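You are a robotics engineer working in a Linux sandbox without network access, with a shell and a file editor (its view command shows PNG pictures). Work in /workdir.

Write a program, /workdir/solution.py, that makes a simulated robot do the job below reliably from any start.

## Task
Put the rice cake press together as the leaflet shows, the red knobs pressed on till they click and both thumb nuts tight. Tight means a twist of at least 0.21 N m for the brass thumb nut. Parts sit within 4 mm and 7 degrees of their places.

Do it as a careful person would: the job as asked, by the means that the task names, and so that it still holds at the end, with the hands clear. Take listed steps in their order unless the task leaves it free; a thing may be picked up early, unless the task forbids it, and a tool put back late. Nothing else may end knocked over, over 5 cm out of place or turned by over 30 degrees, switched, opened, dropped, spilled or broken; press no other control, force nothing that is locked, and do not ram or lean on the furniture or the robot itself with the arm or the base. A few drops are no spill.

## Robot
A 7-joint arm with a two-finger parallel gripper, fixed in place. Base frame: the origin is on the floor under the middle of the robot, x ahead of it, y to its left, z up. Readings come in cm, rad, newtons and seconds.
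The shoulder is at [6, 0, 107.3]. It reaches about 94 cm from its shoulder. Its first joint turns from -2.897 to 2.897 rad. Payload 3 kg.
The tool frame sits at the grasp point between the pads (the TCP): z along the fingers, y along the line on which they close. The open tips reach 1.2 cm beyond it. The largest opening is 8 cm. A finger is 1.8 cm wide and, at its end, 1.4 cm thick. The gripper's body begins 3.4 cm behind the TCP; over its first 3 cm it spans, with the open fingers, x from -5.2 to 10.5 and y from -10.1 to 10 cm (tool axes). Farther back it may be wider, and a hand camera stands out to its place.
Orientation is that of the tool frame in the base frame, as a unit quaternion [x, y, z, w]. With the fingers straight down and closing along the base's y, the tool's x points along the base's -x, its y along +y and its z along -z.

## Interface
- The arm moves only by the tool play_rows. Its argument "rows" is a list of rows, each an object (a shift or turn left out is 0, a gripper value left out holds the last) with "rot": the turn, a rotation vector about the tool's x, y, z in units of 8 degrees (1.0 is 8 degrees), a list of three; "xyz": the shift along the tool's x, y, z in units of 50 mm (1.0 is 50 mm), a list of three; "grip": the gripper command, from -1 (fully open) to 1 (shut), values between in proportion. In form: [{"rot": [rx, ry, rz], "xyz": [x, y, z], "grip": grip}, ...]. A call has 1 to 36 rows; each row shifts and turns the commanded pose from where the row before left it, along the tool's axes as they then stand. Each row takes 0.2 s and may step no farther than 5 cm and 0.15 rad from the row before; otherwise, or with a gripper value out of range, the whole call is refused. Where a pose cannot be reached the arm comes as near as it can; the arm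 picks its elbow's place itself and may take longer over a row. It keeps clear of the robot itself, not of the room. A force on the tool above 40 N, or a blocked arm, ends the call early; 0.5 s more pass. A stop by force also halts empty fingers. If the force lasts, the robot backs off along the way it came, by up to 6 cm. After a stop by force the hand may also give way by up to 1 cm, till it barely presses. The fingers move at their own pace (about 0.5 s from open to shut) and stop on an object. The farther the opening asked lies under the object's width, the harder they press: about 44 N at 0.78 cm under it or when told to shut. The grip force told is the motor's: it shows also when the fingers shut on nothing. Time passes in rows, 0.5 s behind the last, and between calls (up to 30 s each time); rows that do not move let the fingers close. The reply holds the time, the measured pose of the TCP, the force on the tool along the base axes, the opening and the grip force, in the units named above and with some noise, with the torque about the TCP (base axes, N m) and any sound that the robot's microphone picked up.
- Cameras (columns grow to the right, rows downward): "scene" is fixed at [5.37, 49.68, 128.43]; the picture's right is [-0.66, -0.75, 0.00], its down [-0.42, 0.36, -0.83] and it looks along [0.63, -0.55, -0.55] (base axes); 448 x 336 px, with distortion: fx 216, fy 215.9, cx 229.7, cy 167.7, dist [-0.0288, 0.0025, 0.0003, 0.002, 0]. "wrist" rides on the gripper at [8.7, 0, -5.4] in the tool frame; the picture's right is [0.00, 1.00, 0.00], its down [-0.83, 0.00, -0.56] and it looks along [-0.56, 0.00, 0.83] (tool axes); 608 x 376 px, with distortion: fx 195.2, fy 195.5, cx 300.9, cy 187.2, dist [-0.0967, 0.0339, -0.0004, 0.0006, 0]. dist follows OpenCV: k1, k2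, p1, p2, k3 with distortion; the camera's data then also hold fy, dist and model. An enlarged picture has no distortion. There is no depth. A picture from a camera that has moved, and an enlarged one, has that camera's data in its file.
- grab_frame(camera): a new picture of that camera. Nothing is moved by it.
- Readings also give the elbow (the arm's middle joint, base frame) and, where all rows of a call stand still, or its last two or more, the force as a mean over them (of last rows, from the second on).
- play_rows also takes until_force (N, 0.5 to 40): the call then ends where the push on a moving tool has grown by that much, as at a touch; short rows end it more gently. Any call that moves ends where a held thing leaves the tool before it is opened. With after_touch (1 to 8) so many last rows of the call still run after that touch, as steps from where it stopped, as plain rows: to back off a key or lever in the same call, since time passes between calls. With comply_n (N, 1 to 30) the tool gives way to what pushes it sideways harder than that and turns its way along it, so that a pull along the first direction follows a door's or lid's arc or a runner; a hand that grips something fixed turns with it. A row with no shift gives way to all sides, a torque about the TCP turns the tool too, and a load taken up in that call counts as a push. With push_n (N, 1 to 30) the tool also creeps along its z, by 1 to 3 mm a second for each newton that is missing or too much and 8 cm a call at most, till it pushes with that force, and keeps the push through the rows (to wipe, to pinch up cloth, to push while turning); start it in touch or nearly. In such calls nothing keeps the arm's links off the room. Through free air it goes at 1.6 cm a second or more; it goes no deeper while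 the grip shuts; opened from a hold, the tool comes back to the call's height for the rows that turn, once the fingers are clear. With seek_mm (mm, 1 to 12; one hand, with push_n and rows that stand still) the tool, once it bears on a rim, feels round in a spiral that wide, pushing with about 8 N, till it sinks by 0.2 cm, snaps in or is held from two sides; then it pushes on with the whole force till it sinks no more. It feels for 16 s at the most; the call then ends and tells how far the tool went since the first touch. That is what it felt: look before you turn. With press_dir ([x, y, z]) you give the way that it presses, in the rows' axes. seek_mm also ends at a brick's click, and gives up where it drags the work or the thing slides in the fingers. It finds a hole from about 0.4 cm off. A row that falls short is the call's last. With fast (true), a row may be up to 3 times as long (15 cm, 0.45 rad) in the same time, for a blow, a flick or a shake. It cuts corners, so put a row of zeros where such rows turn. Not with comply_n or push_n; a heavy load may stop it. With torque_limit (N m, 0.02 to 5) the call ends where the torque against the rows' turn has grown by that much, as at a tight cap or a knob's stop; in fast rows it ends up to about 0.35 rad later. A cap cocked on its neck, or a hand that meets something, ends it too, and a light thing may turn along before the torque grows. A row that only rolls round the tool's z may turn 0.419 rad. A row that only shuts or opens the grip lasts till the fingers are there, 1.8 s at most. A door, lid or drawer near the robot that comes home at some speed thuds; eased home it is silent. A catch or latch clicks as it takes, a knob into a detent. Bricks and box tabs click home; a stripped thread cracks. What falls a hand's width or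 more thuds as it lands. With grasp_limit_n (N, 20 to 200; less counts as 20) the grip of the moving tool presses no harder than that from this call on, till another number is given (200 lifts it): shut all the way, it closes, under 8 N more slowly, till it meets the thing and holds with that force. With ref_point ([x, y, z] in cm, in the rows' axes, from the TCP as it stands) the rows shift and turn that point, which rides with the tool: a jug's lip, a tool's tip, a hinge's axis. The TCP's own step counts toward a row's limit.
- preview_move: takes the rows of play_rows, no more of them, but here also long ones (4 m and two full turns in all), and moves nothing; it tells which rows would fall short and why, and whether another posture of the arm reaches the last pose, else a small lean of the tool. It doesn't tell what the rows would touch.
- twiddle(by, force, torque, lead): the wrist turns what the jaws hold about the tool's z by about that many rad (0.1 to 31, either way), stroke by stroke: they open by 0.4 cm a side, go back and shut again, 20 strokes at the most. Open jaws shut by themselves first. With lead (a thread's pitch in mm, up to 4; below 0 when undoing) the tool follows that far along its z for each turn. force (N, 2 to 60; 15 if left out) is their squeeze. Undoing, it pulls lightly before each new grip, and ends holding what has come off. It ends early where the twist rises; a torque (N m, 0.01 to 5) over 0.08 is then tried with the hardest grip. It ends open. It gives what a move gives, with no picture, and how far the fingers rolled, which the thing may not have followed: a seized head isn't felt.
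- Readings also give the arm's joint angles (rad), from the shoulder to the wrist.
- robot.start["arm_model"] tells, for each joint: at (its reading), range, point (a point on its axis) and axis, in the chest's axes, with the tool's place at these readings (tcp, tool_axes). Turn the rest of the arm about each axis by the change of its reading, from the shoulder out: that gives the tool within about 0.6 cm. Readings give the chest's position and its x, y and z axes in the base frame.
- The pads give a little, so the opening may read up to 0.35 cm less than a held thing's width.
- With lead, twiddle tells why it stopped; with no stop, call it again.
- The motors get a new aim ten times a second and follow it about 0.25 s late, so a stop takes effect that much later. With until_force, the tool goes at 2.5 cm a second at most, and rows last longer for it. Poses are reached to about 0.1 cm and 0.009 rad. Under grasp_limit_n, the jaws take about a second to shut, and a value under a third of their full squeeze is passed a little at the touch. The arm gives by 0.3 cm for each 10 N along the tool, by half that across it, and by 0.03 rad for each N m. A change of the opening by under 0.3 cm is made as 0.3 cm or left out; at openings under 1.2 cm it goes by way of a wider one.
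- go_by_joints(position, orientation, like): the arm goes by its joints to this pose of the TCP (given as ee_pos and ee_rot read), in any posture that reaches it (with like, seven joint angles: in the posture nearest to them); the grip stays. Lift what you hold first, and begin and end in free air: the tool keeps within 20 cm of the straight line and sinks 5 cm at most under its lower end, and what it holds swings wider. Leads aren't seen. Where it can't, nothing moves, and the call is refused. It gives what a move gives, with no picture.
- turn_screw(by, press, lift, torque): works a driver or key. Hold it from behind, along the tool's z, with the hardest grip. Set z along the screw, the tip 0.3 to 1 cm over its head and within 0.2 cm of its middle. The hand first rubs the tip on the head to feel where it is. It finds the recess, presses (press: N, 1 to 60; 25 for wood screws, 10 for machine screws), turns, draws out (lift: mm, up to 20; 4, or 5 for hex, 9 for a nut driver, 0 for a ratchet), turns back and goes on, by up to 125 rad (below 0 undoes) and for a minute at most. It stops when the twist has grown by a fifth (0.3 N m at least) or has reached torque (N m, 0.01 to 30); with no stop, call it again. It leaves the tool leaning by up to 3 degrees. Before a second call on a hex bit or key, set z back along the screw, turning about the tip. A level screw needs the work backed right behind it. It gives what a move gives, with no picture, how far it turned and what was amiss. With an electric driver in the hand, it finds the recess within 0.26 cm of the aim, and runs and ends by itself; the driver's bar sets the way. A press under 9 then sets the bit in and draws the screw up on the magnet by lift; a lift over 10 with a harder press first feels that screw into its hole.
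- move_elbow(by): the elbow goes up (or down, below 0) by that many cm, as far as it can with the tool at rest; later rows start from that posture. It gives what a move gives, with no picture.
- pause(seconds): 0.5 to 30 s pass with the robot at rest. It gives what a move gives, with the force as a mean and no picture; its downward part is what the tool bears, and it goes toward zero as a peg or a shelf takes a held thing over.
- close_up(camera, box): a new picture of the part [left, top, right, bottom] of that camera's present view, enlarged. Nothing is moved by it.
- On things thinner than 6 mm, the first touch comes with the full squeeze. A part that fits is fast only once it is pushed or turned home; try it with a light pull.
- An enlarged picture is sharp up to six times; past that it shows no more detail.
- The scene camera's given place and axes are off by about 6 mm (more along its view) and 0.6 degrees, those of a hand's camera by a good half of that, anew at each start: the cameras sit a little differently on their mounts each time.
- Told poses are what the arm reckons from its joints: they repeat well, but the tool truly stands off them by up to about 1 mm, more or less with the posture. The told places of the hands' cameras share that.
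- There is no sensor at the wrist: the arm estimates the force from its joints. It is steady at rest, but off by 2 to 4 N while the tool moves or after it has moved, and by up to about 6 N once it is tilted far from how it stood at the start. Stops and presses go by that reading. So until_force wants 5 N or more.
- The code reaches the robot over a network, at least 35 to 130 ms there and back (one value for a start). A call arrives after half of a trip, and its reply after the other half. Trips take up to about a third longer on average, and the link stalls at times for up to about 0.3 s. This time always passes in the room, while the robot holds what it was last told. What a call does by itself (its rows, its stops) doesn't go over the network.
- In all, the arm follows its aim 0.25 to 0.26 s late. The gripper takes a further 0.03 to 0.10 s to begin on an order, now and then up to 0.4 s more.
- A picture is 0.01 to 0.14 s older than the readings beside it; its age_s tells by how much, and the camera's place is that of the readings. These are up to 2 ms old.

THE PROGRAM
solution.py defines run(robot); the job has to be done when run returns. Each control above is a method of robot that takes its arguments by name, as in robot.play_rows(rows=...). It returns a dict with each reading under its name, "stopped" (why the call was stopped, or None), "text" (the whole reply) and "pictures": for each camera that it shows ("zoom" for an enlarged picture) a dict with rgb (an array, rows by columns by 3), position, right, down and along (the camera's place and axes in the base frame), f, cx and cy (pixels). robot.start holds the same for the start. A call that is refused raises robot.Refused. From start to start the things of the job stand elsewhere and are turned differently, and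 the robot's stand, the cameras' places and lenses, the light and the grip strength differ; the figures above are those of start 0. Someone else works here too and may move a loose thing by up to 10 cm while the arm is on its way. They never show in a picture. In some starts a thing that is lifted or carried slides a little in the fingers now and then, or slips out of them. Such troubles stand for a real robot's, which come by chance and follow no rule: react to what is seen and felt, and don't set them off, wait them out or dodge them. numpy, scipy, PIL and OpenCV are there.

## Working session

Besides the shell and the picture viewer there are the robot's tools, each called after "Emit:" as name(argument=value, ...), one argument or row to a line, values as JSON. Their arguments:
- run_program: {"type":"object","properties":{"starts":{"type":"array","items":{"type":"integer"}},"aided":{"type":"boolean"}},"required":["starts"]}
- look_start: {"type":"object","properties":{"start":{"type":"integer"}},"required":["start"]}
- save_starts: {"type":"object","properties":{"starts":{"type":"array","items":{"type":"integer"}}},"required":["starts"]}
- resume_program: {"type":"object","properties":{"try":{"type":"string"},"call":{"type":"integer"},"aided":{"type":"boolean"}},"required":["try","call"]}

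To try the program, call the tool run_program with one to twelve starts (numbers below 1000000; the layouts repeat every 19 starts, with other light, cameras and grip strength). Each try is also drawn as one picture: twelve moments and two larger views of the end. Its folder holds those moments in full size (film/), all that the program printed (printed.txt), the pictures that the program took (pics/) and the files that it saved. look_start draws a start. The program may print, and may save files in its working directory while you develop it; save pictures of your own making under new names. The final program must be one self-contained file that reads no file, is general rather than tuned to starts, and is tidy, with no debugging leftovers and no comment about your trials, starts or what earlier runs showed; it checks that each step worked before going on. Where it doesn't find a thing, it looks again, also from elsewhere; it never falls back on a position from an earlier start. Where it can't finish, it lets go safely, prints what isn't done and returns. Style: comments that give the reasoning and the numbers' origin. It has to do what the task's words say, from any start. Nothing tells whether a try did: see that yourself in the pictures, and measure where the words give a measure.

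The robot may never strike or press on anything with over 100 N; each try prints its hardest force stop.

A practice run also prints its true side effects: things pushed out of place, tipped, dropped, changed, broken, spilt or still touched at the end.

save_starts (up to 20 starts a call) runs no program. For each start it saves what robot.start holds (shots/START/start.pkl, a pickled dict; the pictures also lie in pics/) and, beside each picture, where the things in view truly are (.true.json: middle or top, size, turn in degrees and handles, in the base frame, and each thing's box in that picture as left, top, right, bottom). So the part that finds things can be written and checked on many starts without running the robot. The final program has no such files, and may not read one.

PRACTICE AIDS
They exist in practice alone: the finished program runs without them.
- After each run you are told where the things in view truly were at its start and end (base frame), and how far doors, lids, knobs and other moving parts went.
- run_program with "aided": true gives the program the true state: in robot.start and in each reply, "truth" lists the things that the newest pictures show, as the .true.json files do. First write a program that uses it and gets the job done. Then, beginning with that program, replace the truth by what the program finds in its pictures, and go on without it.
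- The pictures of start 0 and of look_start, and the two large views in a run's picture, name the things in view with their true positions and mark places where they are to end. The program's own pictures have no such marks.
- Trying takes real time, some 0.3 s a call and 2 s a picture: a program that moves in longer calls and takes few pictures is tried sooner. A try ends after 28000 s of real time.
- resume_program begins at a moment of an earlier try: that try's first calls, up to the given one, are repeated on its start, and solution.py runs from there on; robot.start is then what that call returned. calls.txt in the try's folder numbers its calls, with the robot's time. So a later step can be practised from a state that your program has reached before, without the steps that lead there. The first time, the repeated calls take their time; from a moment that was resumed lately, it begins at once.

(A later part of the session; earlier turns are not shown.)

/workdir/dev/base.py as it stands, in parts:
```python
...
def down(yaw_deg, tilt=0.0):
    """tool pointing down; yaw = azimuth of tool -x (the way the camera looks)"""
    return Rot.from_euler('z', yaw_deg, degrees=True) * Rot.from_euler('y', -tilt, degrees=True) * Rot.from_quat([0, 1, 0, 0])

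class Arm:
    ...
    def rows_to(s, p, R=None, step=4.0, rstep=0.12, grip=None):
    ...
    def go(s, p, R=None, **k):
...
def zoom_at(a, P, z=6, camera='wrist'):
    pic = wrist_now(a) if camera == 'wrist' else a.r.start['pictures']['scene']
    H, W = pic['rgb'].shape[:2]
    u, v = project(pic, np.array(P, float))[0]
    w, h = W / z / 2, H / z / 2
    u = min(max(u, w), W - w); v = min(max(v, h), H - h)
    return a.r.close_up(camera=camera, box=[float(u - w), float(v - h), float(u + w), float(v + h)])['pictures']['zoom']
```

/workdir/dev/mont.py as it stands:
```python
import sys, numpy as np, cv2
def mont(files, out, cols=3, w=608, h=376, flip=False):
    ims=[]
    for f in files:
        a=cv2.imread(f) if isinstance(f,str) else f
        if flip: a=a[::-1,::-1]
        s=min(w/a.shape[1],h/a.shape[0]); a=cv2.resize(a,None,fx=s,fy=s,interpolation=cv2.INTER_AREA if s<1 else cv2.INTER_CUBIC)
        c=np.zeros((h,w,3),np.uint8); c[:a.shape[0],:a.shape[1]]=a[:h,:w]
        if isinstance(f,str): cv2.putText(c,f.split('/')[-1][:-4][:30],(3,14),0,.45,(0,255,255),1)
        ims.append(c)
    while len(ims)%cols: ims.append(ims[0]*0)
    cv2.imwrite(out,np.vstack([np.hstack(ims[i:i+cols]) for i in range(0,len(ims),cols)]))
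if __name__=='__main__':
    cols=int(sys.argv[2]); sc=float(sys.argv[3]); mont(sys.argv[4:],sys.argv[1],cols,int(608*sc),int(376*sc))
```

View /workdir/v/a.png

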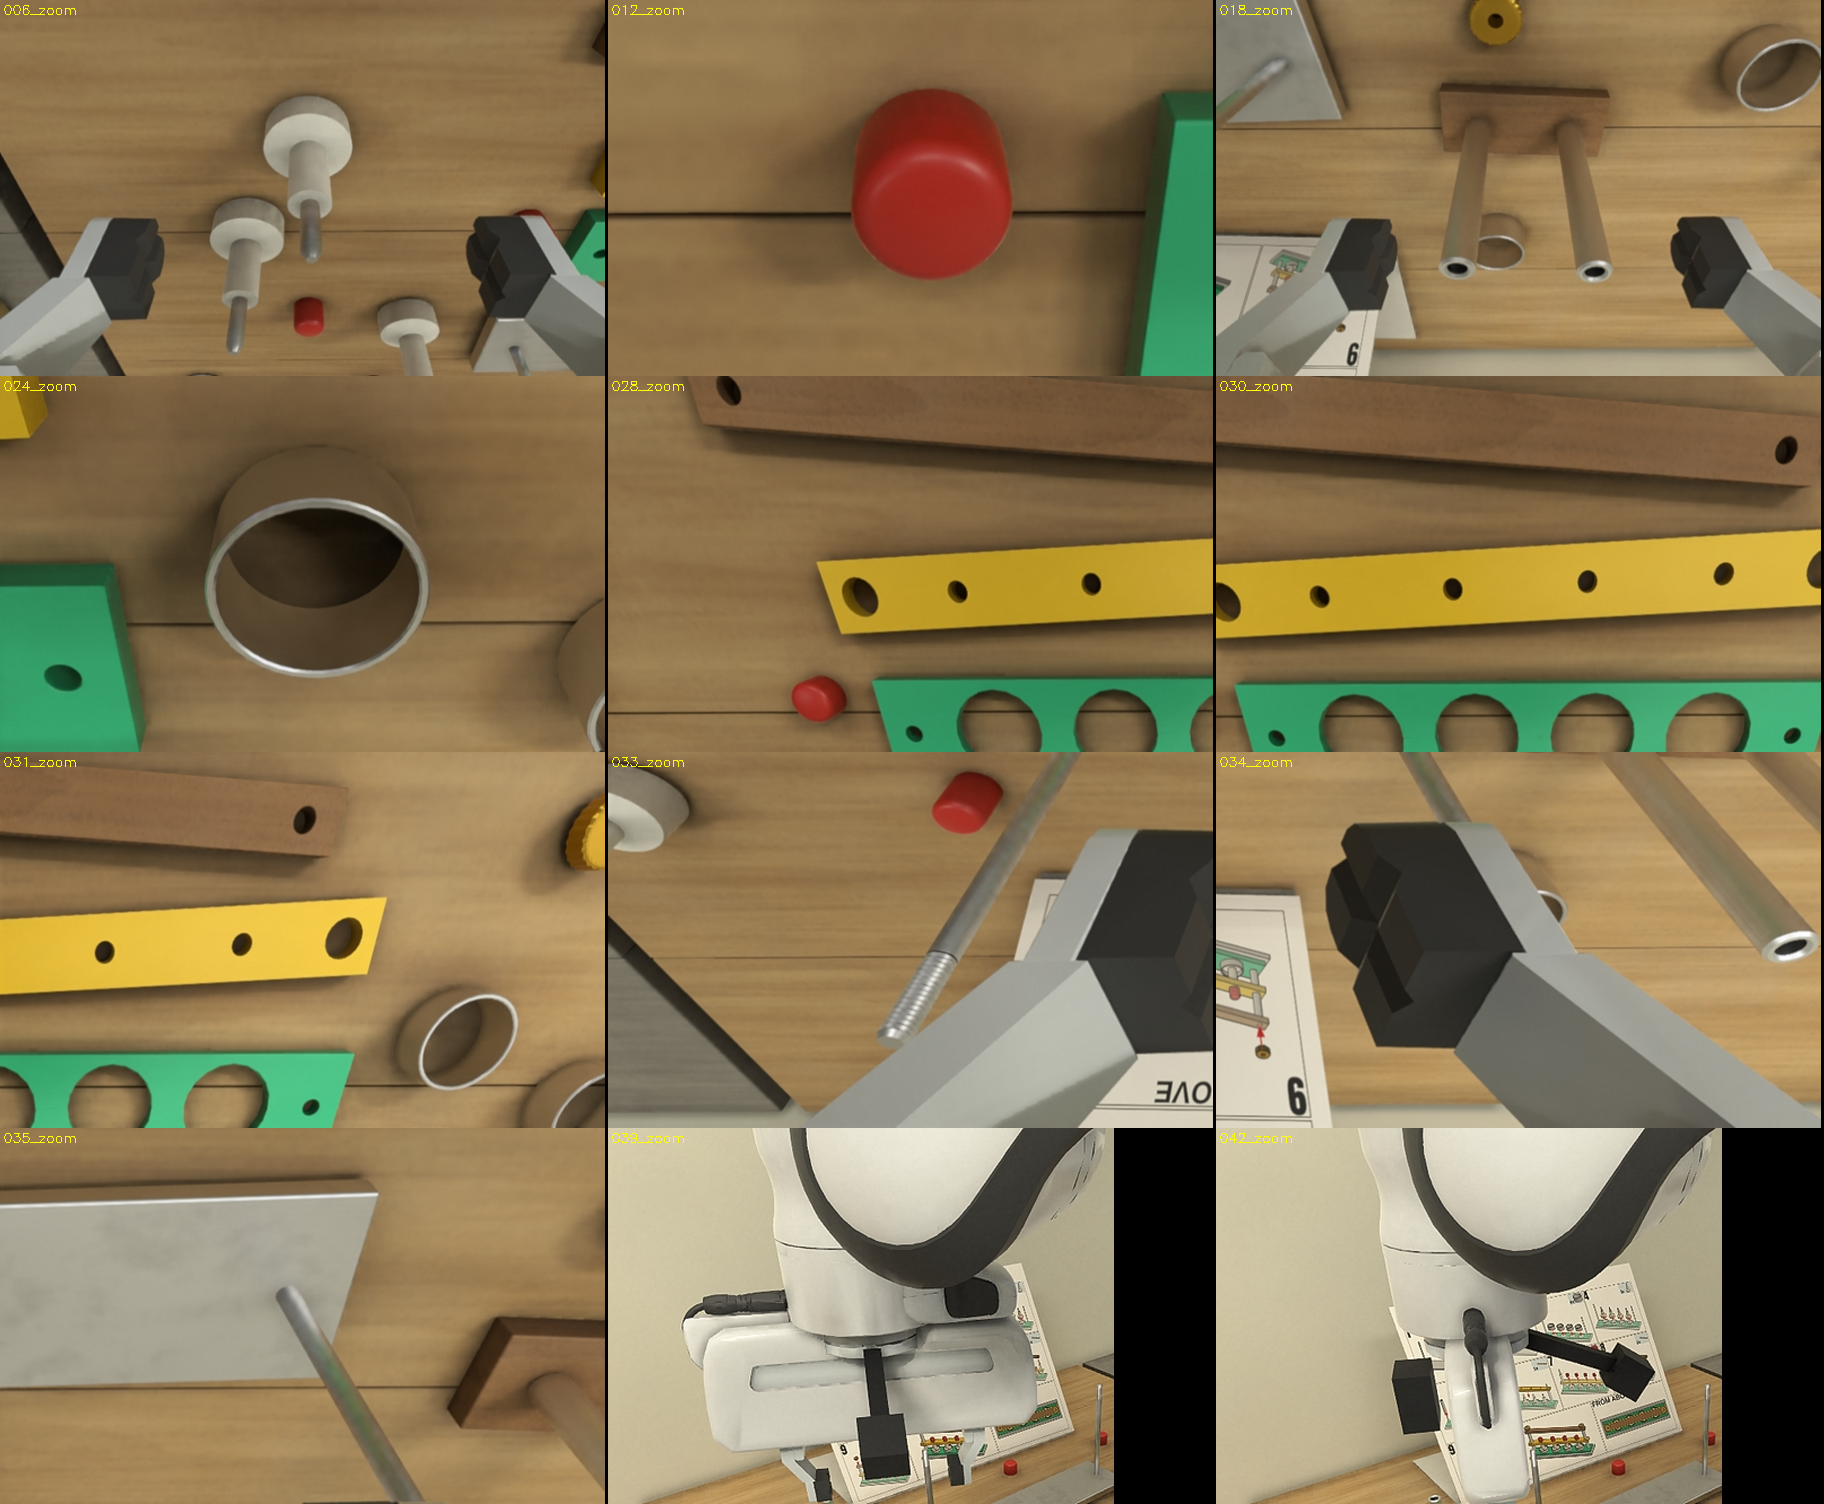

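```bash
cd /workdir; cat dev/base.py > solution.py; cat >> solution.py <<'E'
def run(robot):
    a = Arm(robot)
    T = np.array([55, -4, 100.]); RT = down(20)
    def rep(tag, r):
        R = Rot.from_quat(r['ee_rot'])
        print(tag, np.round((np.array(r['ee_pos']) - T) * 10, 2), np.round((R * RT.inv()).as_rotvec() * 1000, 1), r['force'], r['moment'], r['t'])
    def mv(d, tag, n=1, z=0, **k):
        r = robot.play_rows(rows=[dict(xyz=list(RT.inv().apply(np.array(d, float)) / 5 / n))] * n + [dict(xyz=[0,0,0])] * z, **k); rep(tag, r); return r
    r = a.go(T, RT); print(repr(r['ee_pos']), repr(r['ee_rot']))
    for i in range(3): r = mv([0,0,0], 'zero')
    rep('pause', robot.pause(seconds=1))
    for i in range(6): r = mv(T - r['ee_pos'], 'corr')
    for i in range(6): r = mv([0.02,0,0], 'x+.2mm')
    for i in range(4): r = mv([-0.05,0,0], 'x-.5mm')
    for i in range(5): r = mv([0,0,-1], 'z-1cm')
    for i in range(3): r = mv([0,0,-1], 'z-1cm slow', n=5, z=2)
    for i in range(3): r = mv([0,0,-1], 'z-1cm uf', n=5, until_force=6)
    r = mv([0,0,11], 'up', n=4)
    for i in range(3):
        r = mv([0,10,0], 'y+', n=4); r = mv([0,-10,0], 'y-', n=4)
    t=time.time()
    r = robot.grab_frame(camera='wrist'); print(time.time()-t, r['pictures']['wrist']['position'].tolist(), r['pictures']['wrist']['right'].tolist())
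    a.p = np.array(T)
    a.go([45,30,105], down(153))
    zoom_at(a, [45,30,112], 3, 'scene')
E
```

```text
(no output)
```

Emit:
run_program(
  starts=[0],
)

```text
start 0: the program ran to its end; ended at 50 s after 42 calls; force stops 0; side effects: none; picture: runs/006_start0/film.png
truly, at the start (base frame, cm): press base middle [74.3, -4.4, 81.1], turned -88.0 degrees; green mould plate middle [63.3, -2.3, 73.5], turned 90.0 degrees; yellow press bar middle [55.6, -3.2, 73.6], turned -87.0 degrees; wooden top bar middle [49.5, -6.3, 73.6], turned -93.0 degrees; steel mould ring middle [59.6, 19.5, 74.2], turned 40.0 degrees; white tamper middle [61.1, -39.2, 76.7], turned -6.0 degrees; steel mould ring middle [63.3, 28.6, 74.2], turned -111.0 degrees; white tamper middle [71.8, -28.2, 76.7], turned 154.0 degrees; steel mould ring middle [91.1, 22.9, 74.2], turned -116.0 degrees; white tamper middle [84.1, -45.0, 76.7], turned 47.0 degrees; steel mould ring middle [74.4, 40.1, 74.2], turned -28.0 degrees; white tamper middle [54.1, -35.7, 76.7], turned 32.0 degrees; guide tube middle [78.9, 28.2, 79.4], turned -93.0 degrees; guide tube middle [78.6, 22.2, 79.4], turned -93.0 degrees; red knob middle [83.9, -29.5, 73.9], turned -8.0 degrees; red knob middle [61.4, -22.4, 73.9], turned -23.0 degrees
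truly, at the end (base frame, cm): press base middle [74.3, -4.4, 81.1], turned -88.0 degrees; green mould plate middle [63.3, -2.3, 73.5], turned 90.0 degrees; yellow press bar middle [55.6, -3.2, 73.6], turned -87.0 degrees; wooden top bar middle [49.5, -6.3, 73.6], turned -93.0 degrees; steel mould ring middle [59.6, 19.5, 74.2], turned 40.0 degrees; white tamper middle [61.1, -39.2, 76.7], turned -6.0 degrees; steel mould ring middle [63.3, 28.6, 74.2], turned -111.0 degrees; white tamper middle [71.8, -28.2, 76.7], turned 154.0 degrees; steel mould ring middle [91.1, 22.9, 74.2], turned -116.0 degrees; white tamper middle [84.1, -45.0, 76.7], turned 47.0 degrees; steel mould ring middle [74.4, 40.1, 74.2], turned -28.0 degrees; white tamper middle [54.1, -35.7, 76.7], turned 32.0 degrees; guide tube middle [78.9, 28.2, 79.4], turned -93.0 degrees; guide tube middle [78.6, 22.2, 79.4], turned -93.0 degrees; red knob middle [83.9, -29.5, 73.9], turned -8.0 degrees; red knob middle [85.8, -11.1, 73.9], turned 43.0 degrees
3, -0.9, 0.3] [0.14, 0.07, 0.16] 12.3
x+.2mm [ 0.2 -0.2  0. ] [-1.6 -2.3 -1.3] [-0.3, -0.8, 0.3] [0.13, 0.07, 0.16] 13.1
x+.2mm [ 0.2 -0.2  0. ] [-1.6 -2.3 -1.3] [-0.2, -0.9, 0.3] [0.14, 0.08, 0.16] 13.9
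x+.2mm [ 0.2 -0.3  0. ] [-1.6 -2.3 -1.3] [-0.3, -0.9, 0.3] [0.15, 0.07, 0.16] 14.8
x+.2mm [ 0.2 -0.2  0. ] [-1.6 -2.3 -1.3] [-0.3, -0.9, 0.4] [0.14, 0.07, 0.16] 15.7
x+.2mm [ 1.1 -0.1  0.1] [-1.6 -2.3 -1.3] [0.2, -0.9, 1.6] [0.21, 0.09, 0.07] 16.5
x-.5mm [ 1.1 -0.2  0.1] [-1.6 -2.3 -1.3] [0.1, -0.8, 1.6] [0.2, 0.08, 0.08] 17.4
x-.5mm [0.2 0.7 0.3] [-1.3 -4.3 -1.3] [0.0, 0.6, 2.0] [0.07, 0.08, 0.12] 18.2
x-.5mm [-0.3 -0.4  0.3] [-1.3 -4.3 -1.3] [0.9, 0.0, 1.4] [0.24, 0.24, 0.11] 19.0
x-.5mm [-0.2 -0.3  0.3] [-1.6 -2.3 -1.3] [0.9, 0.0, 1.3] [0.25, 0.23, 0.12] 19.9
z-1cm [ -0.9   0.2 -10.1] [ 0.3 -2.  -1.3] [-0.2, 0.4, 0.3] [0.1, -0.07, 0.18] 20.8
z-1cm [ -1.    0.8 -20. ] [-1.6 -2.3 -1.3] [-0.3, -0.8, 1.5] [0.14, -0.04, 0.21] 21.6
z-1cm [ -0.7   0.5 -29.1] [-1.3 -4.3 -1.3] [-0.2, -0.9, 1.9] [0.26, -0.02, 0.17] 22.5
z-1cm [ -0.5   0.2 -40. ] [-1.6 -2.3 -1.3] [-0.4, 0.8, 1.5] [0.06, -0.04, 0.2] 23.3
z-1cm [ -0.6   0.6 -49.6] [ 0.3 -2.  -1.3] [-0.8, 0.8, 2.9] [0.06, 0.0, 0.11] 24.1
z-1cm slow [ -0.9   0.6 -59.5] [-1.6 -2.3 -1.3] [0.8, 1.0, 1.2] [0.07, 0.13, 0.19] 26.2
z-1cm slow [ -0.8   0.1 -69.9] [-1.6 -2.3 -1.3] [-0.3, 0.2, 1.0] [0.14, -0.03, 0.1] 28.2
z-1cm slow [ -0.5   0.1 -79.8] [-1.6 -2.3 -1.3] [-0.7, 0.6, 1.8] [0.11, 0.01, 0.16] 30.2
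z-1cm uf [ -0.1   0.  -90.1] [ 0.3 -2.  -1.3] [0.3, 0.6, 1.7] [0.06, 0.11, 0.12] 31.9
z-1cm uf [ -0.4   0.  -99.8] [-1.6 -2.3 -1.3] [-0.6, -0.1, 1.3] [0.19, -0.05, 0.13] 33.5
z-1cm uf [  -1.     0.7 -109.7] [ 0.3 -2.  -1.3] [0.6, 0.1, 0.1] [0.16, 0.12, 0.22] 35.2
up [-1.1  0.   0. ] [ 0.7 -3.9 -1.3] [0.2, 0.8, -1.0] [0.07, 0.04, 0.18] 36.6
y+ [ -0.7 100.2   0.4] [-3.6 -2.7 -1.3] [-0.2, -0.7, 1.3] [0.32, 0.1, 0.18] 38.1
y- [-1.2 -0.2  0.4] [ 2.7 -3.6  0.6] [0.2, 1.8, -0.3] [-0.01, 0.05, 0.15] 39.5
y+ [ -0.9 100.1   0.9] [-1.6 -2.3 -1.3] [0.1, -1.1, -0.3] [0.19, 0.01, 0.23] 41.0
y- [-0.9  0.   0.6] [ 2.7 -3.6  0.6] [-1.3, 2.3, -0.4] [-0.05, -0.09, 0.11] 42.4
y+ [ -0.2 100.3   0.4] [-3.6 -2.7 -1.3] [-0.6, -0.9, 0.5] [0.22, -0.02, 0.12] 43.8
y- [-1.   0.3  0.6] [ 2.7 -3.6  0.6] [0.6, 0.1, -0.4] [0.18, 0.16, 0.07] 45.3
0.9070594310760498 [46.84, -7.05, 105.44] [-0.3412, 0.94, 0.0007]
go [ 45  30 105] -> [44.91, 30.0, 105.1] [0.972, -0.234, 0.001, 0.001] None [0.3, -0.4, 0.2] [0.15, -0.162, 0.492, 2.288, 0.089, 1.0, -2.08] 50.1
```

```bash
cd /workdir; cat runs/006*/printed.txt; ls runs/006*/pics
```

```text
go [ 55.  -4. 100.] -> [54.96, -3.92, 100.04] [-0.174, 0.985, -0.002, 0.0] None [-1.7, -0.7, 0.3] [-0.382, -0.08, 0.3, 2.358, 0.028, 0.86, -0.449] 2.2
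[54.96, -3.92, 100.04] [-0.174, 0.985, -0.002, 0.0]
zero [-0.4  0.8  0.2] [-1.6 -2.3 -1.3] [-1.6, -0.8, 0.6] [0.32, -0.12, 0.05] 3.0
zero [-0.4  0.7  0.2] [-1.6 -2.3 -1.3] [-1.6, -0.9, 0.5] [0.31, -0.11, 0.06] 3.9
zero [-0.4  0.7  0.2] [-1.6 -2.3 -1.3] [-1.7, -0.9, 0.5] [0.32, -0.12, 0.04] 4.7
pause [-0.4  0.7  0.2] [-1.6 -2.3 -1.3] [-1.6, -0.8, 0.5] [0.32, -0.11, 0.05] 6.4
corr [ 0.1 -0.4 -0.1] [ 0.3 -2.  -1.3] [-0.9, 1.2, 0.9] [0.06, -0.06, -0.04] 7.2
corr [ 0.1 -0.4 -0.1] [-1.6 -2.3 -1.3] [-0.8, 1.1, 0.9] [0.07, -0.04, -0.03] 8.0
corr [ 0.1 -0.4 -0.1] [-1.6 -2.3 -1.3] [-0.9, 1.2, 0.9] [0.07, -0.06, -0.02] 8.9
corr [-0.5  0.7 -0.1] [-1.3 -4.3 -1.3] [-0.6, -1.0, 0.4] [0.33, -0.01, 0.16] 9.7
corr [ 0.2 -0.3 -0.1] [ 0.3 -2.  -1.3] [-0.2, -0.9, 0.3] [0.13, 0.07, 0.15] 10.6
corr [ 0.2 -0.2  0. ] [-1.6 -2.3 -1.3] [-0.3, -0.8, 0.3] [0.13, 0.06, 0.15] 11.4
x+.2mm [ 0.2 -0.2  0. ] [-1.6 -2.3 -1.3] [-0.3, -0.9, 0.3] [0.14, 0.07, 0.16] 12.3
x+.2mm [ 0.2 -0.2  0. ] [-1.6 -2.3 -1.3] [-0.3, -0.8, 0.3] [0.13, 0.07, 0.16] 13.1
x+.2mm [ 0.2 -0.2  0. ] [-1.6 -2.3 -1.3] [-0.2, -0.9, 0.3] [0.14, 0.08, 0.16] 13.9
x+.2mm [ 0.2 -0.3  0. ] [-1.6 -2.3 -1.3] [-0.3, -0.9, 0.3] [0.15, 0.07, 0.16] 14.8
x+.2mm [ 0.2 -0.2  0. ] [-1.6 -2.3 -1.3] [-0.3, -0.9, 0.4] [0.14, 0.07, 0.16] 15.7
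x+.2mm [ 1.1 -0.1  0.1] [-1.6 -2.3 -1.3] [0.2, -0.9, 1.6] [0.21, 0.09, 0.07] 16.5
x-.5mm [ 1.1 -0.2  0.1] [-1.6 -2.3 -1.3] [0.1, -0.8, 1.6] [0.2, 0.08, 0.08] 17.4
x-.5mm [0.2 0.7 0.3] [-1.3 -4.3 -1.3] [0.0, 0.6, 2.0] [0.07, 0.08, 0.12] 18.2
x-.5mm [-0.3 -0.4  0.3] [-1.3 -4.3 -1.3] [0.9, 0.0, 1.4] [0.24, 0.24, 0.11] 19.0
x-.5mm [-0.2 -0.3  0.3] [-1.6 -2.3 -1.3] [0.9, 0.0, 1.3] [0.25, 0.23, 0.12] 19.9
z-1cm [ -0.9   0.2 -10.1] [ 0.3 -2.  -1.3] [-0.2, 0.4, 0.3] [0.1, -0.07, 0.18] 20.8
z-1cm [ -1.    0.8 -20. ] [-1.6 -2.3 -1.3] [-0.3, -0.8, 1.5] [0.14, -0.04, 0.21] 21.6
z-1cm [ -0.7   0.5 -29.1] [-1.3 -4.3 -1.3] [-0.2, -0.9, 1.9] [0.26, -0.02, 0.17] 22.5
z-1cm [ -0.5   0.2 -40. ] [-1.6 -2.3 -1.3] [-0.4, 0.8, 1.5] [0.06, -0.04, 0.2] 23.3
z-1cm [ -0.6   0.6 -49.6] [ 0.3 -2.  -1.3] [-0.8, 0.8, 2.9] [0.06, 0.0, 0.11] 24.1
z-1cm slow [ -0.9   0.6 -59.5] [-1.6 -2.3 -1.3] [0.8, 1.0, 1.2] [0.07, 0.13, 0.19] 26.2
z-1cm slow [ -0.8   0.1 -69.9] [-1.6 -2.3 -1.3] [-0.3, 0.2, 1.0] [0.14, -0.03, 0.1] 28.2
z-1cm slow [ -0.5   0.1 -79.8] [-1.6 -2.3 -1.3] [-0.7, 0.6, 1.8] [0.11, 0.01, 0.16] 30.2
z-1cm uf [ -0.1   0.  -90.1] [ 0.3 -2.  -1.3] [0.3, 0.6, 1.7] [0.06, 0.11, 0.12] 31.9
z-1cm uf [ -0.4   0.  -99.8] [-1.6 -2.3 -1.3] [-0.6, -0.1, 1.3] [0.19, -0.05, 0.13] 33.5
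z-1cm uf [  -1.     0.7 -109.7] [ 0.3 -2.  -1.3] [0.6, 0.1, 0.1] [0.16, 0.12, 0.22] 35.2
up [-1.1  0.   0. ] [ 0.7 -3.9 -1.3] [0.2, 0.8, -1.0] [0.07, 0.04, 0.18] 36.6
y+ [ -0.7 100.2   0.4] [-3.6 -2.7 -1.3] [-0.2, -0.7, 1.3] [0.32, 0.1, 0.18] 38.1
y- [-1.2 -0.2  0.4] [ 2.7 -3.6  0.6] [0.2, 1.8, -0.3] [-0.01, 0.05, 0.15] 39.5
y+ [ -0.9 100.1   0.9] [-1.6 -2.3 -1.3] [0.1, -1.1, -0.3] [0.19, 0.01, 0.23] 41.0
y- [-0.9  0.   0.6] [ 2.7 -3.6  0.6] [-1.3, 2.3, -0.4] [-0.05, -0.09, 0.11] 42.4
y+ [ -0.2 100.3   0.4] [-3.6 -2.7 -1.3] [-0.6, -0.9, 0.5] [0.22, -0.02, 0.12] 43.8
y- [-1.   0.3  0.6] [ 2.7 -3.6  0.6] [0.6, 0.1, -0.4] [0.18, 0.16, 0.07] 45.3
0.9070594310760498 [46.84, -7.05, 105.44] [-0.3412, 0.94, 0.0007]
go [ 45  30 105] -> [44.91, 30.0, 105.1] [0.972, -0.234, 0.001, 0.001] None [0.3, -0.4, 0.2] [0.15, -0.162, 0.492, 2.288, 0.089, 1.0, -2.08] 50.1
000_scene.json
000_scene.png
000_wrist.json
000_wrist.png
048_wrist.json
048_wrist.png
050_zoom.json
050_zoom.png
```

```bash
cd /workdir; cat > dev/truth.py <<'E'
import json, numpy as np
def truth(s):
    th={}
    for c in ('scene','wrist'):
        for t in json.load(open(f'/workdir/shots/{s%19}/pics/000_{c}.true.json'))['things']:
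            th[(t['name'],tuple(t['centre']))]=t
    return list(th.values())
if __name__=='__main__':
    for s in range(19):
        l=sorted([(round(float(np.hypot(t['centre'][0]-6,t['centre'][1])),1),round(float(np.linalg.norm(np.array(t['centre'])-[6,0,107.3])),1),t['name'].split()[-1]) for t in truth(s)],reverse=True)
        print(s,[x for x in l if x[0]>77],[x for x in l if x[2]=='base'])
E
python3 dev/truth.py; cat dev/base.py > solution.py; cat >> solution.py <<'E'
def run(robot):
    a = Arm(robot)
    a.go([60,-30,100], down(-30))
    def pv(p, R):
        r = robot.preview_move(rows=a.rows_to(p, R, 10, 0.3)); print(p, {k: v for k, v in r.items() if k not in ('pictures',)}['text'][:400])
    u = np.array([np.cos(np.radians(-30)), np.sin(np.radians(-30)), 0])
    for d, z, tilt in ((78,76,0),(79.5,76,0),(81,76,0),(84,76,15),(86,76,25),(88,76,40),(89,78,49),(90.1,78,49),(90.1,80,49)):
        print(d, z, tilt); pv(np.round(np.array([6,0,z]) + d * u, 1), down(-30, tilt))
    a.go(np.array([6,0,90]) + 80 * u, down(-30, 49))
    for d in (88, 90, 91, 92, 93, 94):
        r = a.go(np.array([6,0,90]) + d * u, down(-30, 49)); print(np.linalg.norm(a.p - [6,0,107.3]), r['text'] if d == 94 else '')
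    robot.grab_frame(camera='wrist')
E
```

```text
0 [(90.1, 95.2, 'tamper'), (88.1, 94.1, 'ring'), (83.3, 89.7, 'knob'), (79.3, 85.9, 'ring'), (78.2, 83.0, 'tube')] [(68.4, 73.3, 'base')]
1 [(84.1, 90.4, 'ring')] [(60.1, 65.6, 'base')]
2 [] [(54.5, 60.5, 'base')]
3 [(78.9, 85.5, 'ring')] [(65.1, 70.2, 'base')]
4 [(79.2, 85.8, 'ring')] [(59.2, 64.7, 'base')]
5 [(86.1, 92.2, 'ring')] [(58.0, 63.6, 'base')]
6 [(81.9, 86.5, 'tube'), (80.4, 85.1, 'tube')] [(65.9, 70.9, 'base')]
7 [(83.9, 88.4, 'tube'), (82.7, 89.1, 'ring'), (78.4, 83.3, 'tube')] [(58.0, 63.7, 'base')]
8 [(84.2, 90.6, 'knob'), (80.9, 87.4, 'ring'), (79.2, 86.0, 'knob')] [(69.4, 74.2, 'base')]
9 [(87.8, 93.0, 'tamper'), (84.8, 89.3, 'tube'), (84.5, 89.0, 'tube'), (80.1, 86.8, 'knob')] [(71.6, 76.3, 'base')]
10 [(83.4, 89.7, 'ring')] [(57.0, 62.7, 'base')]
11 [(86.7, 92.8, 'ring'), (77.2, 84.0, 'ring')] [(75.0, 79.4, 'base')]
12 [] [(61.8, 67.1, 'base')]
13 [] [(55.0, 60.9, 'base')]
14 [(82.9, 88.3, 'tamper'), (81.2, 86.8, 'tamper'), (78.5, 85.3, 'knob'), (77.7, 84.4, 'ring')] [(62.4, 67.7, 'base')]
15 [(85.5, 91.6, 'ring'), (85.3, 90.6, 'tamper'), (83.8, 90.1, 'ring'), (78.5, 85.3, 'knob')] [(65.8, 70.8, 'base')]
16 [(83.8, 90.1, 'ring')] [(59.8, 65.3, 'base')]
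17 [(87.1, 93.2, 'ring'), (79.8, 85.4, 'tamper'), (78.1, 82.9, 'tube')] [(67.4, 72.3, 'base')]
18 [(82.3, 88.8, 'knob'), (82.3, 88.8, 'knob'), (79.6, 86.2, 'ring'), (78.1, 83.0, 'tube')] [(64.5, 69.7, 'base')]
```

Emit:
run_program(
  starts=[0],
)

```text
start 0: the program ran to its end; ended at 11 s after 18 calls; force stops 0; side effects: none; picture: runs/007_start0/film.png
truly, at the start (base frame, cm): press base middle [74.3, -4.4, 81.1], turned -88.0 degrees; green mould plate middle [63.3, -2.3, 73.5], turned 90.0 degrees; yellow press bar middle [55.6, -3.2, 73.6], turned -87.0 degrees; wooden top bar middle [49.5, -6.3, 73.6], turned -93.0 degrees; steel mould ring middle [59.6, 19.5, 74.2], turned 40.0 degrees; white tamper middle [61.1, -39.2, 76.7], turned -6.0 degrees; steel mould ring middle [63.3, 28.6, 74.2], turned -111.0 degrees; white tamper middle [71.8, -28.2, 76.7], turned 154.0 degrees; steel mould ring middle [91.1, 22.9, 74.2], turned -116.0 degrees; white tamper middle [84.1, -45.0, 76.7], turned 47.0 degrees; steel mould ring middle [74.4, 40.1, 74.2], turned -28.0 degrees; white tamper middle [54.1, -35.7, 76.7], turned 32.0 degrees; guide tube middle [78.9, 28.2, 79.4], turned -93.0 degrees; guide tube middle [78.6, 22.2, 79.4], turned -93.0 degrees; red knob middle [83.9, -29.5, 73.9], turned -8.0 degrees; red knob middle [61.4, -22.4, 73.9], turned -23.0 degrees
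truly, at the end (base frame, cm): press base middle [74.3, -4.4, 81.1], turned -88.0 degrees; green mould plate middle [63.3, -2.3, 73.5], turned 90.0 degrees; yellow press bar middle [55.6, -3.2, 73.6], turned -87.0 degrees; wooden top bar middle [49.5, -6.3, 73.6], turned -93.0 degrees; steel mould ring middle [59.6, 19.5, 74.2], turned 40.0 degrees; white tamper middle [61.1, -39.2, 76.7], turned -6.0 degrees; steel mould ring middle [63.3, 28.6, 74.2], turned -111.0 degrees; white tamper middle [71.8, -28.2, 76.7], turned 154.0 degrees; steel mould ring middle [91.1, 22.9, 74.2], turned -116.0 degrees; white tamper middle [84.1, -45.0, 76.7], turned 47.0 degrees; steel mould ring middle [74.4, 40.1, 74.2], turned -28.0 degrees; white tamper middle [54.1, -35.7, 76.7], turned 32.0 degrees; guide tube middle [78.9, 28.2, 79.4], turned -93.0 degrees; guide tube middle [78.6, 22.2, 79.4], turned -93.0 degrees; brass thumb nut middle [71.2, 23.6, 73.8], turned 84.0 degrees; brass thumb nut middle [50.7, 22.9, 73.8], turned -96.0 degrees
39.   76. ] every row is in reach
79.5 76 0
[ 74.8 -39.7  76. ] every row is in reach
81 76 0
[ 76.1 -40.5  76. ] would fall short: row 4 (row 4: the arm is stretched; short by 1.4 cm and 0.0 rad; no clear posture reaches the last pose from here; it does with the tool turned by [-0.262, -0.454, 0.0] rad about the base axes)
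84 76 15
[ 78.7 -42.   76. ] every row is in reach
86 76 25
[ 80.5 -43.   76. ] every row is in reach
88 76 40
[ 82.2 -44.   76. ] every row is in reach
89 78 49
[ 83.1 -44.5  78. ] every row is in reach
90.1 78 49
[ 84. -45.  78.] would fall short: row 4 (row 4: the arm is stretched; short by 0.3 cm and 0.0 rad; no clear posture reaches the last pose from here)
90.1 80 49
[ 84. -45.  80.] every row is in reach
go [ 75.28 -40.    90.  ] -> [75.32, -39.94, 89.92] [0.235, 0.88, -0.105, 0.4] None [-0.8, 0.9, -1.2] [-0.531, 0.829, -0.002, 1.665, -0.059, -0.208, 0.052] 5.7
go [ 82.21 -44.    90.  ] -> [82.13, -44.1, 90.04] [0.234, 0.879, -0.106, 0.402] None [0.6, 2.0, -1.5] [-0.545, 1.077, 0.021, 1.183, -0.059, 0.024, 0.038] 6.9
89.6576516533865 
go [ 83.94 -45.    90.  ] -> [84.04, -44.93, 89.99] [0.238, 0.878, -0.108, 0.401] None [-1.0, 2.3, -1.9] [-0.531, 1.175, 0.009, 1.0, -0.052, 0.112, 0.047] 7.9
91.69832386690611 
go [ 84.81 -45.5   90.  ] -> [84.76, -45.64, 90.11] [0.235, 0.879, -0.107, 0.401] None [0.6, 2.0, -2.3] [-0.543, 1.234, 0.03, 0.883, -0.052, 0.169, 0.023] 8.7
92.63715939081898 
go [ 85.67 -46.    90.  ] -> [85.71, -45.87, 89.9] [0.234, 0.879, -0.106, 0.401] None [-0.9, -1.4, -1.6] [-0.538, 1.321, 0.03, 0.726, -0.049, 0.241, 0.021] 9.6
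93.59754804480724 
go [ 86.54 -46.5   90.  ] -> [86.19, -46.27, 90.04] [0.236, 0.88, -0.11, 0.398] None [0.3, 0.0, -1.6] [-0.531, 1.459, 0.024, 0.464, -0.051, 0.368, 0.024] 10.4
94.17673067164733 
go [ 87.41 -47.    90.  ] -> [86.18, -46.27, 89.99] [0.236, 0.879, -0.11, 0.398] None [0.7, 0.6, -1.3] [-0.531, 1.461, 0.024, 0.466, -0.049, 0.365, 0.024] 11.2
94.17739325337054 t: 11.2
ee_pos: [86.18, -46.27, 89.99]
ee_rot: [0.236, 0.879, -0.11, 0.398]
force: [0.7, 0.6, -1.3]
moment: [-0.02, 0.02, 0.45]
grip_width: 8.0
finger_force: 0.1
joint angles: [-0.531, 1.461, 0.024, 0.466, -0.049, 0.365, 0.024]
elbow: [34.0, -16.19, 102.58]
out of reach, approached as far as the arm can: row 1 (row 1: the arm is stretched; short by 1.4 cm and 0.0 rad)
joints allow a turn about the tool's z of: [2.094, -3.665]
chest position: [-0.0, 0.02, 107.29]
chest axes: [[1.0, 0.0, 0.0], [0.0, 1.0, 0.0], [0.0, 0.0, 1.0]]
```

```bash
cd /workdir; cat runs/007*/printed.txt | head -40; python3 dev/mont.py v/a.png 2 1.2 runs/006*/pics/050_zoom.png runs/007*/pics/0[1-9]*_wrist.png
```

```text
go [ 60 -30 100] -> [60.0, -29.92, 99.99] [0.26, 0.965, -0.002, 0.0] None [0.4, -0.3, -0.3] [-0.571, 0.278, 0.07, 1.892, -0.026, 0.974, 0.038] 2.0
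78 76 0
[ 73.5 -39.   76. ] every row is in reach
79.5 76 0
[ 74.8 -39.7  76. ] every row is in reach
81 76 0
[ 76.1 -40.5  76. ] would fall short: row 4 (row 4: the arm is stretched; short by 1.4 cm and 0.0 rad; no clear posture reaches the last pose from here; it does with the tool turned by [-0.262, -0.454, 0.0] rad about the base axes)
84 76 15
[ 78.7 -42.   76. ] every row is in reach
86 76 25
[ 80.5 -43.   76. ] every row is in reach
88 76 40
[ 82.2 -44.   76. ] every row is in reach
89 78 49
[ 83.1 -44.5  78. ] every row is in reach
90.1 78 49
[ 84. -45.  78.] would fall short: row 4 (row 4: the arm is stretched; short by 0.3 cm and 0.0 rad; no clear posture reaches the last pose from here)
90.1 80 49
[ 84. -45.  80.] every row is in reach
go [ 75.28 -40.    90.  ] -> [75.32, -39.94, 89.92] [0.235, 0.88, -0.105, 0.4] None [-0.8, 0.9, -1.2] [-0.531, 0.829, -0.002, 1.665, -0.059, -0.208, 0.052] 5.7
go [ 82.21 -44.    90.  ] -> [82.13, -44.1, 90.04] [0.234, 0.879, -0.106, 0.402] None [0.6, 2.0, -1.5] [-0.545, 1.077, 0.021, 1.183, -0.059, 0.024, 0.038] 6.9
89.6576516533865 
go [ 83.94 -45.    90.  ] -> [84.04, -44.93, 89.99] [0.238, 0.878, -0.108, 0.401] None [-1.0, 2.3, -1.9] [-0.531, 1.175, 0.009, 1.0, -0.052, 0.112, 0.047] 7.9
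91.69832386690611 
go [ 84.81 -45.5   90.  ] -> [84.76, -45.64, 90.11] [0.235, 0.879, -0.107, 0.401] None [0.6, 2.0, -2.3] [-0.543, 1.234, 0.03, 0.883, -0.052, 0.169, 0.023] 8.7
92.63715939081898 
go [ 85.67 -46.    90.  ] -> [85.71, -45.87, 89.9] [0.234, 0.879, -0.106, 0.401] None [-0.9, -1.4, -1.6] [-0.538, 1.321, 0.03, 0.726, -0.049, 0.241, 0.021] 9.6
93.59754804480724 
go [ 86.54 -46.5   90.  ] -> [86.19, -46.27, 90.04] [0.236, 0.88, -0.11, 0.398] None [0.3, 0.0, -1.6] [-0.531, 1.459, 0.024, 0.464, -0.051, 0.368, 0.024] 10.4
94.17673067164733 
go [ 87.41 -47.    90.  ] -> [86.18, -46.27, 89.99] [0.236, 0.879, -0.11, 0.398] None [0.7, 0.6, -1.3] [-0.531, 1.461, 0.024, 0.466, -0.049, 0.365, 0.024] 11.2
94.17739325337054 t: 11.2
ee_pos: [86.18, -46.27, 89.99]
ee_rot: [0.236, 0.879, -0.11, 0.398]
force: [0.7, 0.6, -1.3]
moment: [-0.02, 0.02, 0.45]
grip_width: 8.0
finger_force: 0.1
joint angles: [-0.531, 1.461, 0.024, 0.466, -0.049, 0.365, 0.024]
elbow: [34.0, -16.19, 102.58]
```

View /workdir/v/a.png

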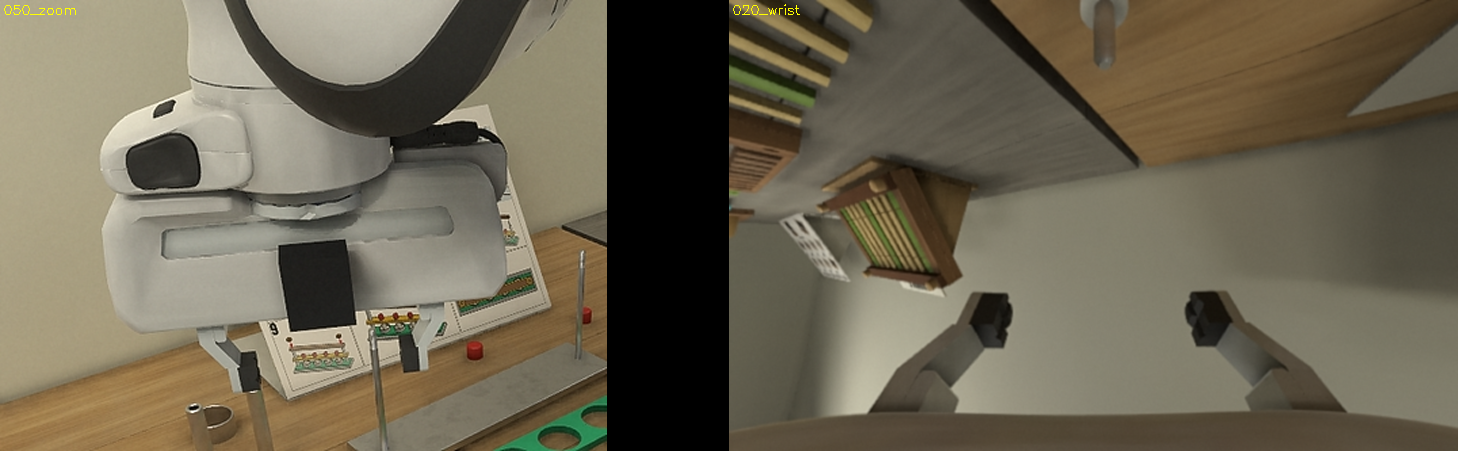

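```bash
cd /workdir; cat > dev/ext.py <<'E'
from truth import *
for s in range(19):
    T=truth(s); g=[t for t in T if 'green' in t['name']][0]
    yaw=round((g['yaw']+90)/45)*45; n=np.array([np.cos(np.radians(yaw)),np.sin(np.radians(yaw))])
    if n@g['centre'][:2]<0: n=-n
    u=np.array([-n[1],n[0]]); P=np.array([t['centre'][:2] for t in T]); c=np.array(g['centre'][:2])
    b=[t for t in T if 'base' in t['name']][0]
    print(s,'plate u,w from shoulder',np.round([(c-[6,0])@u,(c-[6,0])@n],1),'u',np.round([((P-c)@u).min(),((P-c)@u).max()],1),'w',np.round([((P-c)@n).min(),((P-c)@n).max()],1),'base',np.round([(b['centre'][:2]-c)@u,(b['centre'][:2]-c)@n],1))
E
python3 dev/ext.py
cat dev/base.py > solution.py; cat >> solution.py <<'E'
def run(robot):
    a = Arm(robot)
    g = [t for t in robot.start['truth'] if 'green' in t['name']][0]
    yaw = g['yaw'] + 90; n = np.array([np.cos(np.radians(yaw)), np.sin(np.radians(yaw)), 0])
    if n[:2] @ g['centre'][:2] < 0: n = -n
    yaw = np.degrees(np.arctan2(n[1], n[0])); u = np.array([-n[1], n[0], 0]); c = np.array(g['centre'])
    a.go([a.p[0], a.p[1], 108])
    for du in (-32, 0, 32):
        R = down(yaw, -22)
        cam = c + du * u + 0 * n + [0, 0, 42]
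        p = cam - R.apply([8.7, 0, -5.4])
        d = np.hypot(p[0] - 6, p[1])
        if d > 62: p[:2] = [6, 0] + (p[:2] - [6, 0]) * 62 / d
        a.go(p, R)
        robot.grab_frame(camera='wrist')
        robot.close_up(camera='wrist', box=[152, 20, 456, 208])
        robot.close_up(camera='wrist', box=[152, 130, 456, 318])
E
```

```text
0 plate u,w from shoulder [-2.3 57.3] u [-42.7  42.4] w [-13.8  27.8] base [-2.1 11. ]
1 plate u,w from shoulder [ 4.5 48.7] u [-40.   40.6] w [-12.4  22.3] base [-0.1 11.2]
2 plate u,w from shoulder [-1.8 44.8] u [-40.2  41.6] w [-15.2  24. ] base [-2.   9.6]
3 plate u,w from shoulder [ 3.  54.4] u [-36.1  48.9] w [-15.9  18.7] base [ 5.  10.2]
4 plate u,w from shoulder [-6.5 49.1] u [-33.9  46.5] w [-13.9  24.1] base [ 6.7 10.1]
5 plate u,w from shoulder [10.  46.6] u [-40.3  46.3] w [-19.9  21.1] base [ 0.6 10.4]
6 plate u,w from shoulder [-0.1 54.5] u [-41.8  36.7] w [-14.5  20.9] base [ 2.4 11.3]
7 plate u,w from shoulder [19.9 44.5] u [-42.6  44.3] w [-14.5  19.8] base [-0.7 10.2]
8 plate u,w from shoulder [ 5.1 55.4] u [-44.3  40. ] w [-14.6  25.8] base [-26.7  10.5]
9 plate u,w from shoulder [-0.3 61.5] u [-30.4  46.1] w [-16.1  23.8] base [ 4.5 10. ]
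10 plate u,w from shoulder [13.9 44.3] u [-38.3  39.7] w [-14.   24.5] base [-1.1 11.2]
11 plate u,w from shoulder [ 4.7 60.5] u [-35.9  44. ] w [-15.5  14.6] base [ 5.7 13.7]
12 plate u,w from shoulder [ 9. 48.] u [-39.1  38.9] w [-15.2  18.1] base [-0.7 13.2]
13 plate u,w from shoulder [-2.1 44.1] u [-37.1  37.8] w [-13.2  12. ] base [ 1.6 10.9]
14 plate u,w from shoulder [-16.1  50.1] u [-38.3  44.4] w [-15.6  24.3] base [-1.8  9.7]
15 plate u,w from shoulder [ 3.  54.9] u [-34.8  44.7] w [-16.6  24.2] base [-4.9 10.9]
16 plate u,w from shoulder [ 0.  49.5] u [-35.   48.3] w [-15.3  27.4] base [ 1.8 10.3]
17 plate u,w from shoulder [ 6.8 54.2] u [-35.9  38.1] w [-18.5  26.5] base [-1.8 13. ]
18 plate u,w from shoulder [10.4 50.1] u [-44.5  43.3] w [-15.1  28.4] base [ 1.2 13.4]
```

Emit:
run_program(
  starts=[9],
  aided=true,
)

```text
start 9: the program ran to its end; ended at 7 s after 13 calls; force stops 0; side effects: none; picture: runs/008_start9/film.png
truly, at the start (base frame, cm): press base middle [53.6, 53.5, 81.1], turned -45.0 degrees; green mould plate middle [49.7, 43.3, 73.5], turned -47.0 degrees; yellow press bar middle [43.8, 37.8, 73.6], turned -41.0 degrees; wooden top bar middle [38.6, 31.6, 73.6], turned -45.0 degrees; steel mould ring middle [16.7, 75.5, 74.2], turned 118.0 degrees; white tamper middle [67.0, 27.9, 76.7], turned -89.0 degrees; steel mould ring middle [18.0, 64.0, 74.2], turned 146.0 degrees; white tamper middle [59.8, 16.2, 76.7], turned 24.0 degrees; steel mould ring middle [35.1, 59.1, 74.2], turned 116.0 degrees; white tamper middle [74.6, 31.8, 76.7], turned -117.0 degrees; steel mould ring middle [24.1, 52.4, 74.2], turned -34.0 degrees; white tamper middle [81.0, 45.7, 76.7], turned 2.0 degrees; guide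 tube middle [32.2, 80.7, 79.4], turned -23.0 degrees; guide tube middle [37.8, 78.3, 79.4], turned -23.0 degrees; red knob middle [55.6, 62.9, 73.9], turned -152.0 degrees; red knob middle [70.1, 20.7, 73.9], turned 150.0 degrees
truly, at the end (base frame, cm): press base middle [53.6, 53.5, 81.1], turned -45.0 degrees; green mould plate middle [49.7, 43.3, 73.5], turned -47.0 degrees; yellow press bar middle [43.8, 37.8, 73.6], turned -41.0 degrees; wooden top bar middle [38.6, 31.6, 73.6], turned -45.0 degrees; steel mould ring middle [16.7, 75.5, 74.2], turned 118.0 degrees; white tamper middle [67.0, 27.9, 76.7], turned -89.0 degrees; steel mould ring middle [18.0, 64.0, 74.2], turned 146.0 degrees; white tamper middle [59.8, 16.2, 76.7], turned 24.0 degrees; steel mould ring middle [35.1, 59.1, 74.2], turned 116.0 degrees; white tamper middle [74.6, 31.8, 76.7], turned -117.0 degrees; steel mould ring middle [24.1, 52.4, 74.2], turned -34.0 degrees; white tamper middle [81.0, 45.7, 76.7], turned 2.0 degrees; guide tube middle [32.2, 80.7, 79.4], turned -23.0 degrees; guide tube middle [37.8, 78.3, 79.4], turned -23.0 degrees; red knob middle [55.6, 62.9, 73.9], turned -152.0 degrees; red knob middle [70.1, 20.7, 73.9], turned 150.0 degrees
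go [ 38.27  15.68 108.  ] -> [38.27, 15.69, 108.02] [0.0, 1.0, 0.0, 0.001] None [-1.3, 0.6, -0.8] [0.422, -0.604, 0.028, 2.625, 0.017, 1.119, 0.438] 0.8
go [ 64.64  20.14 107.23] -> [64.61, 20.07, 107.25] [-0.361, 0.913, -0.068, -0.177] None [-1.2, 2.2, 1.2] [0.403, 0.471, -0.035, 1.368, -0.122, 1.662, -0.374] 2.7
go [ 50.16  43.52 107.23] -> [50.23, 43.59, 107.12] [-0.359, 0.914, -0.072, -0.177] None [-0.3, 0.3, -0.6] [0.682, 0.506, 0.126, 1.314, -0.045, 1.709, 0.059] 5.0
go [ 27.58  58.12 107.23] -> [27.65, 58.21, 107.27] [-0.359, 0.914, -0.072, -0.177] None [-1.9, 0.4, -0.1] [0.949, 0.483, 0.283, 1.37, 0.038, 1.649, 0.473] 7.2
```

```bash
cd /workdir; python3 dev/mont.py v/a.png 3 1 $(ls runs/008*/pics/*.png | tail -9)
```

```text
(no output)
```

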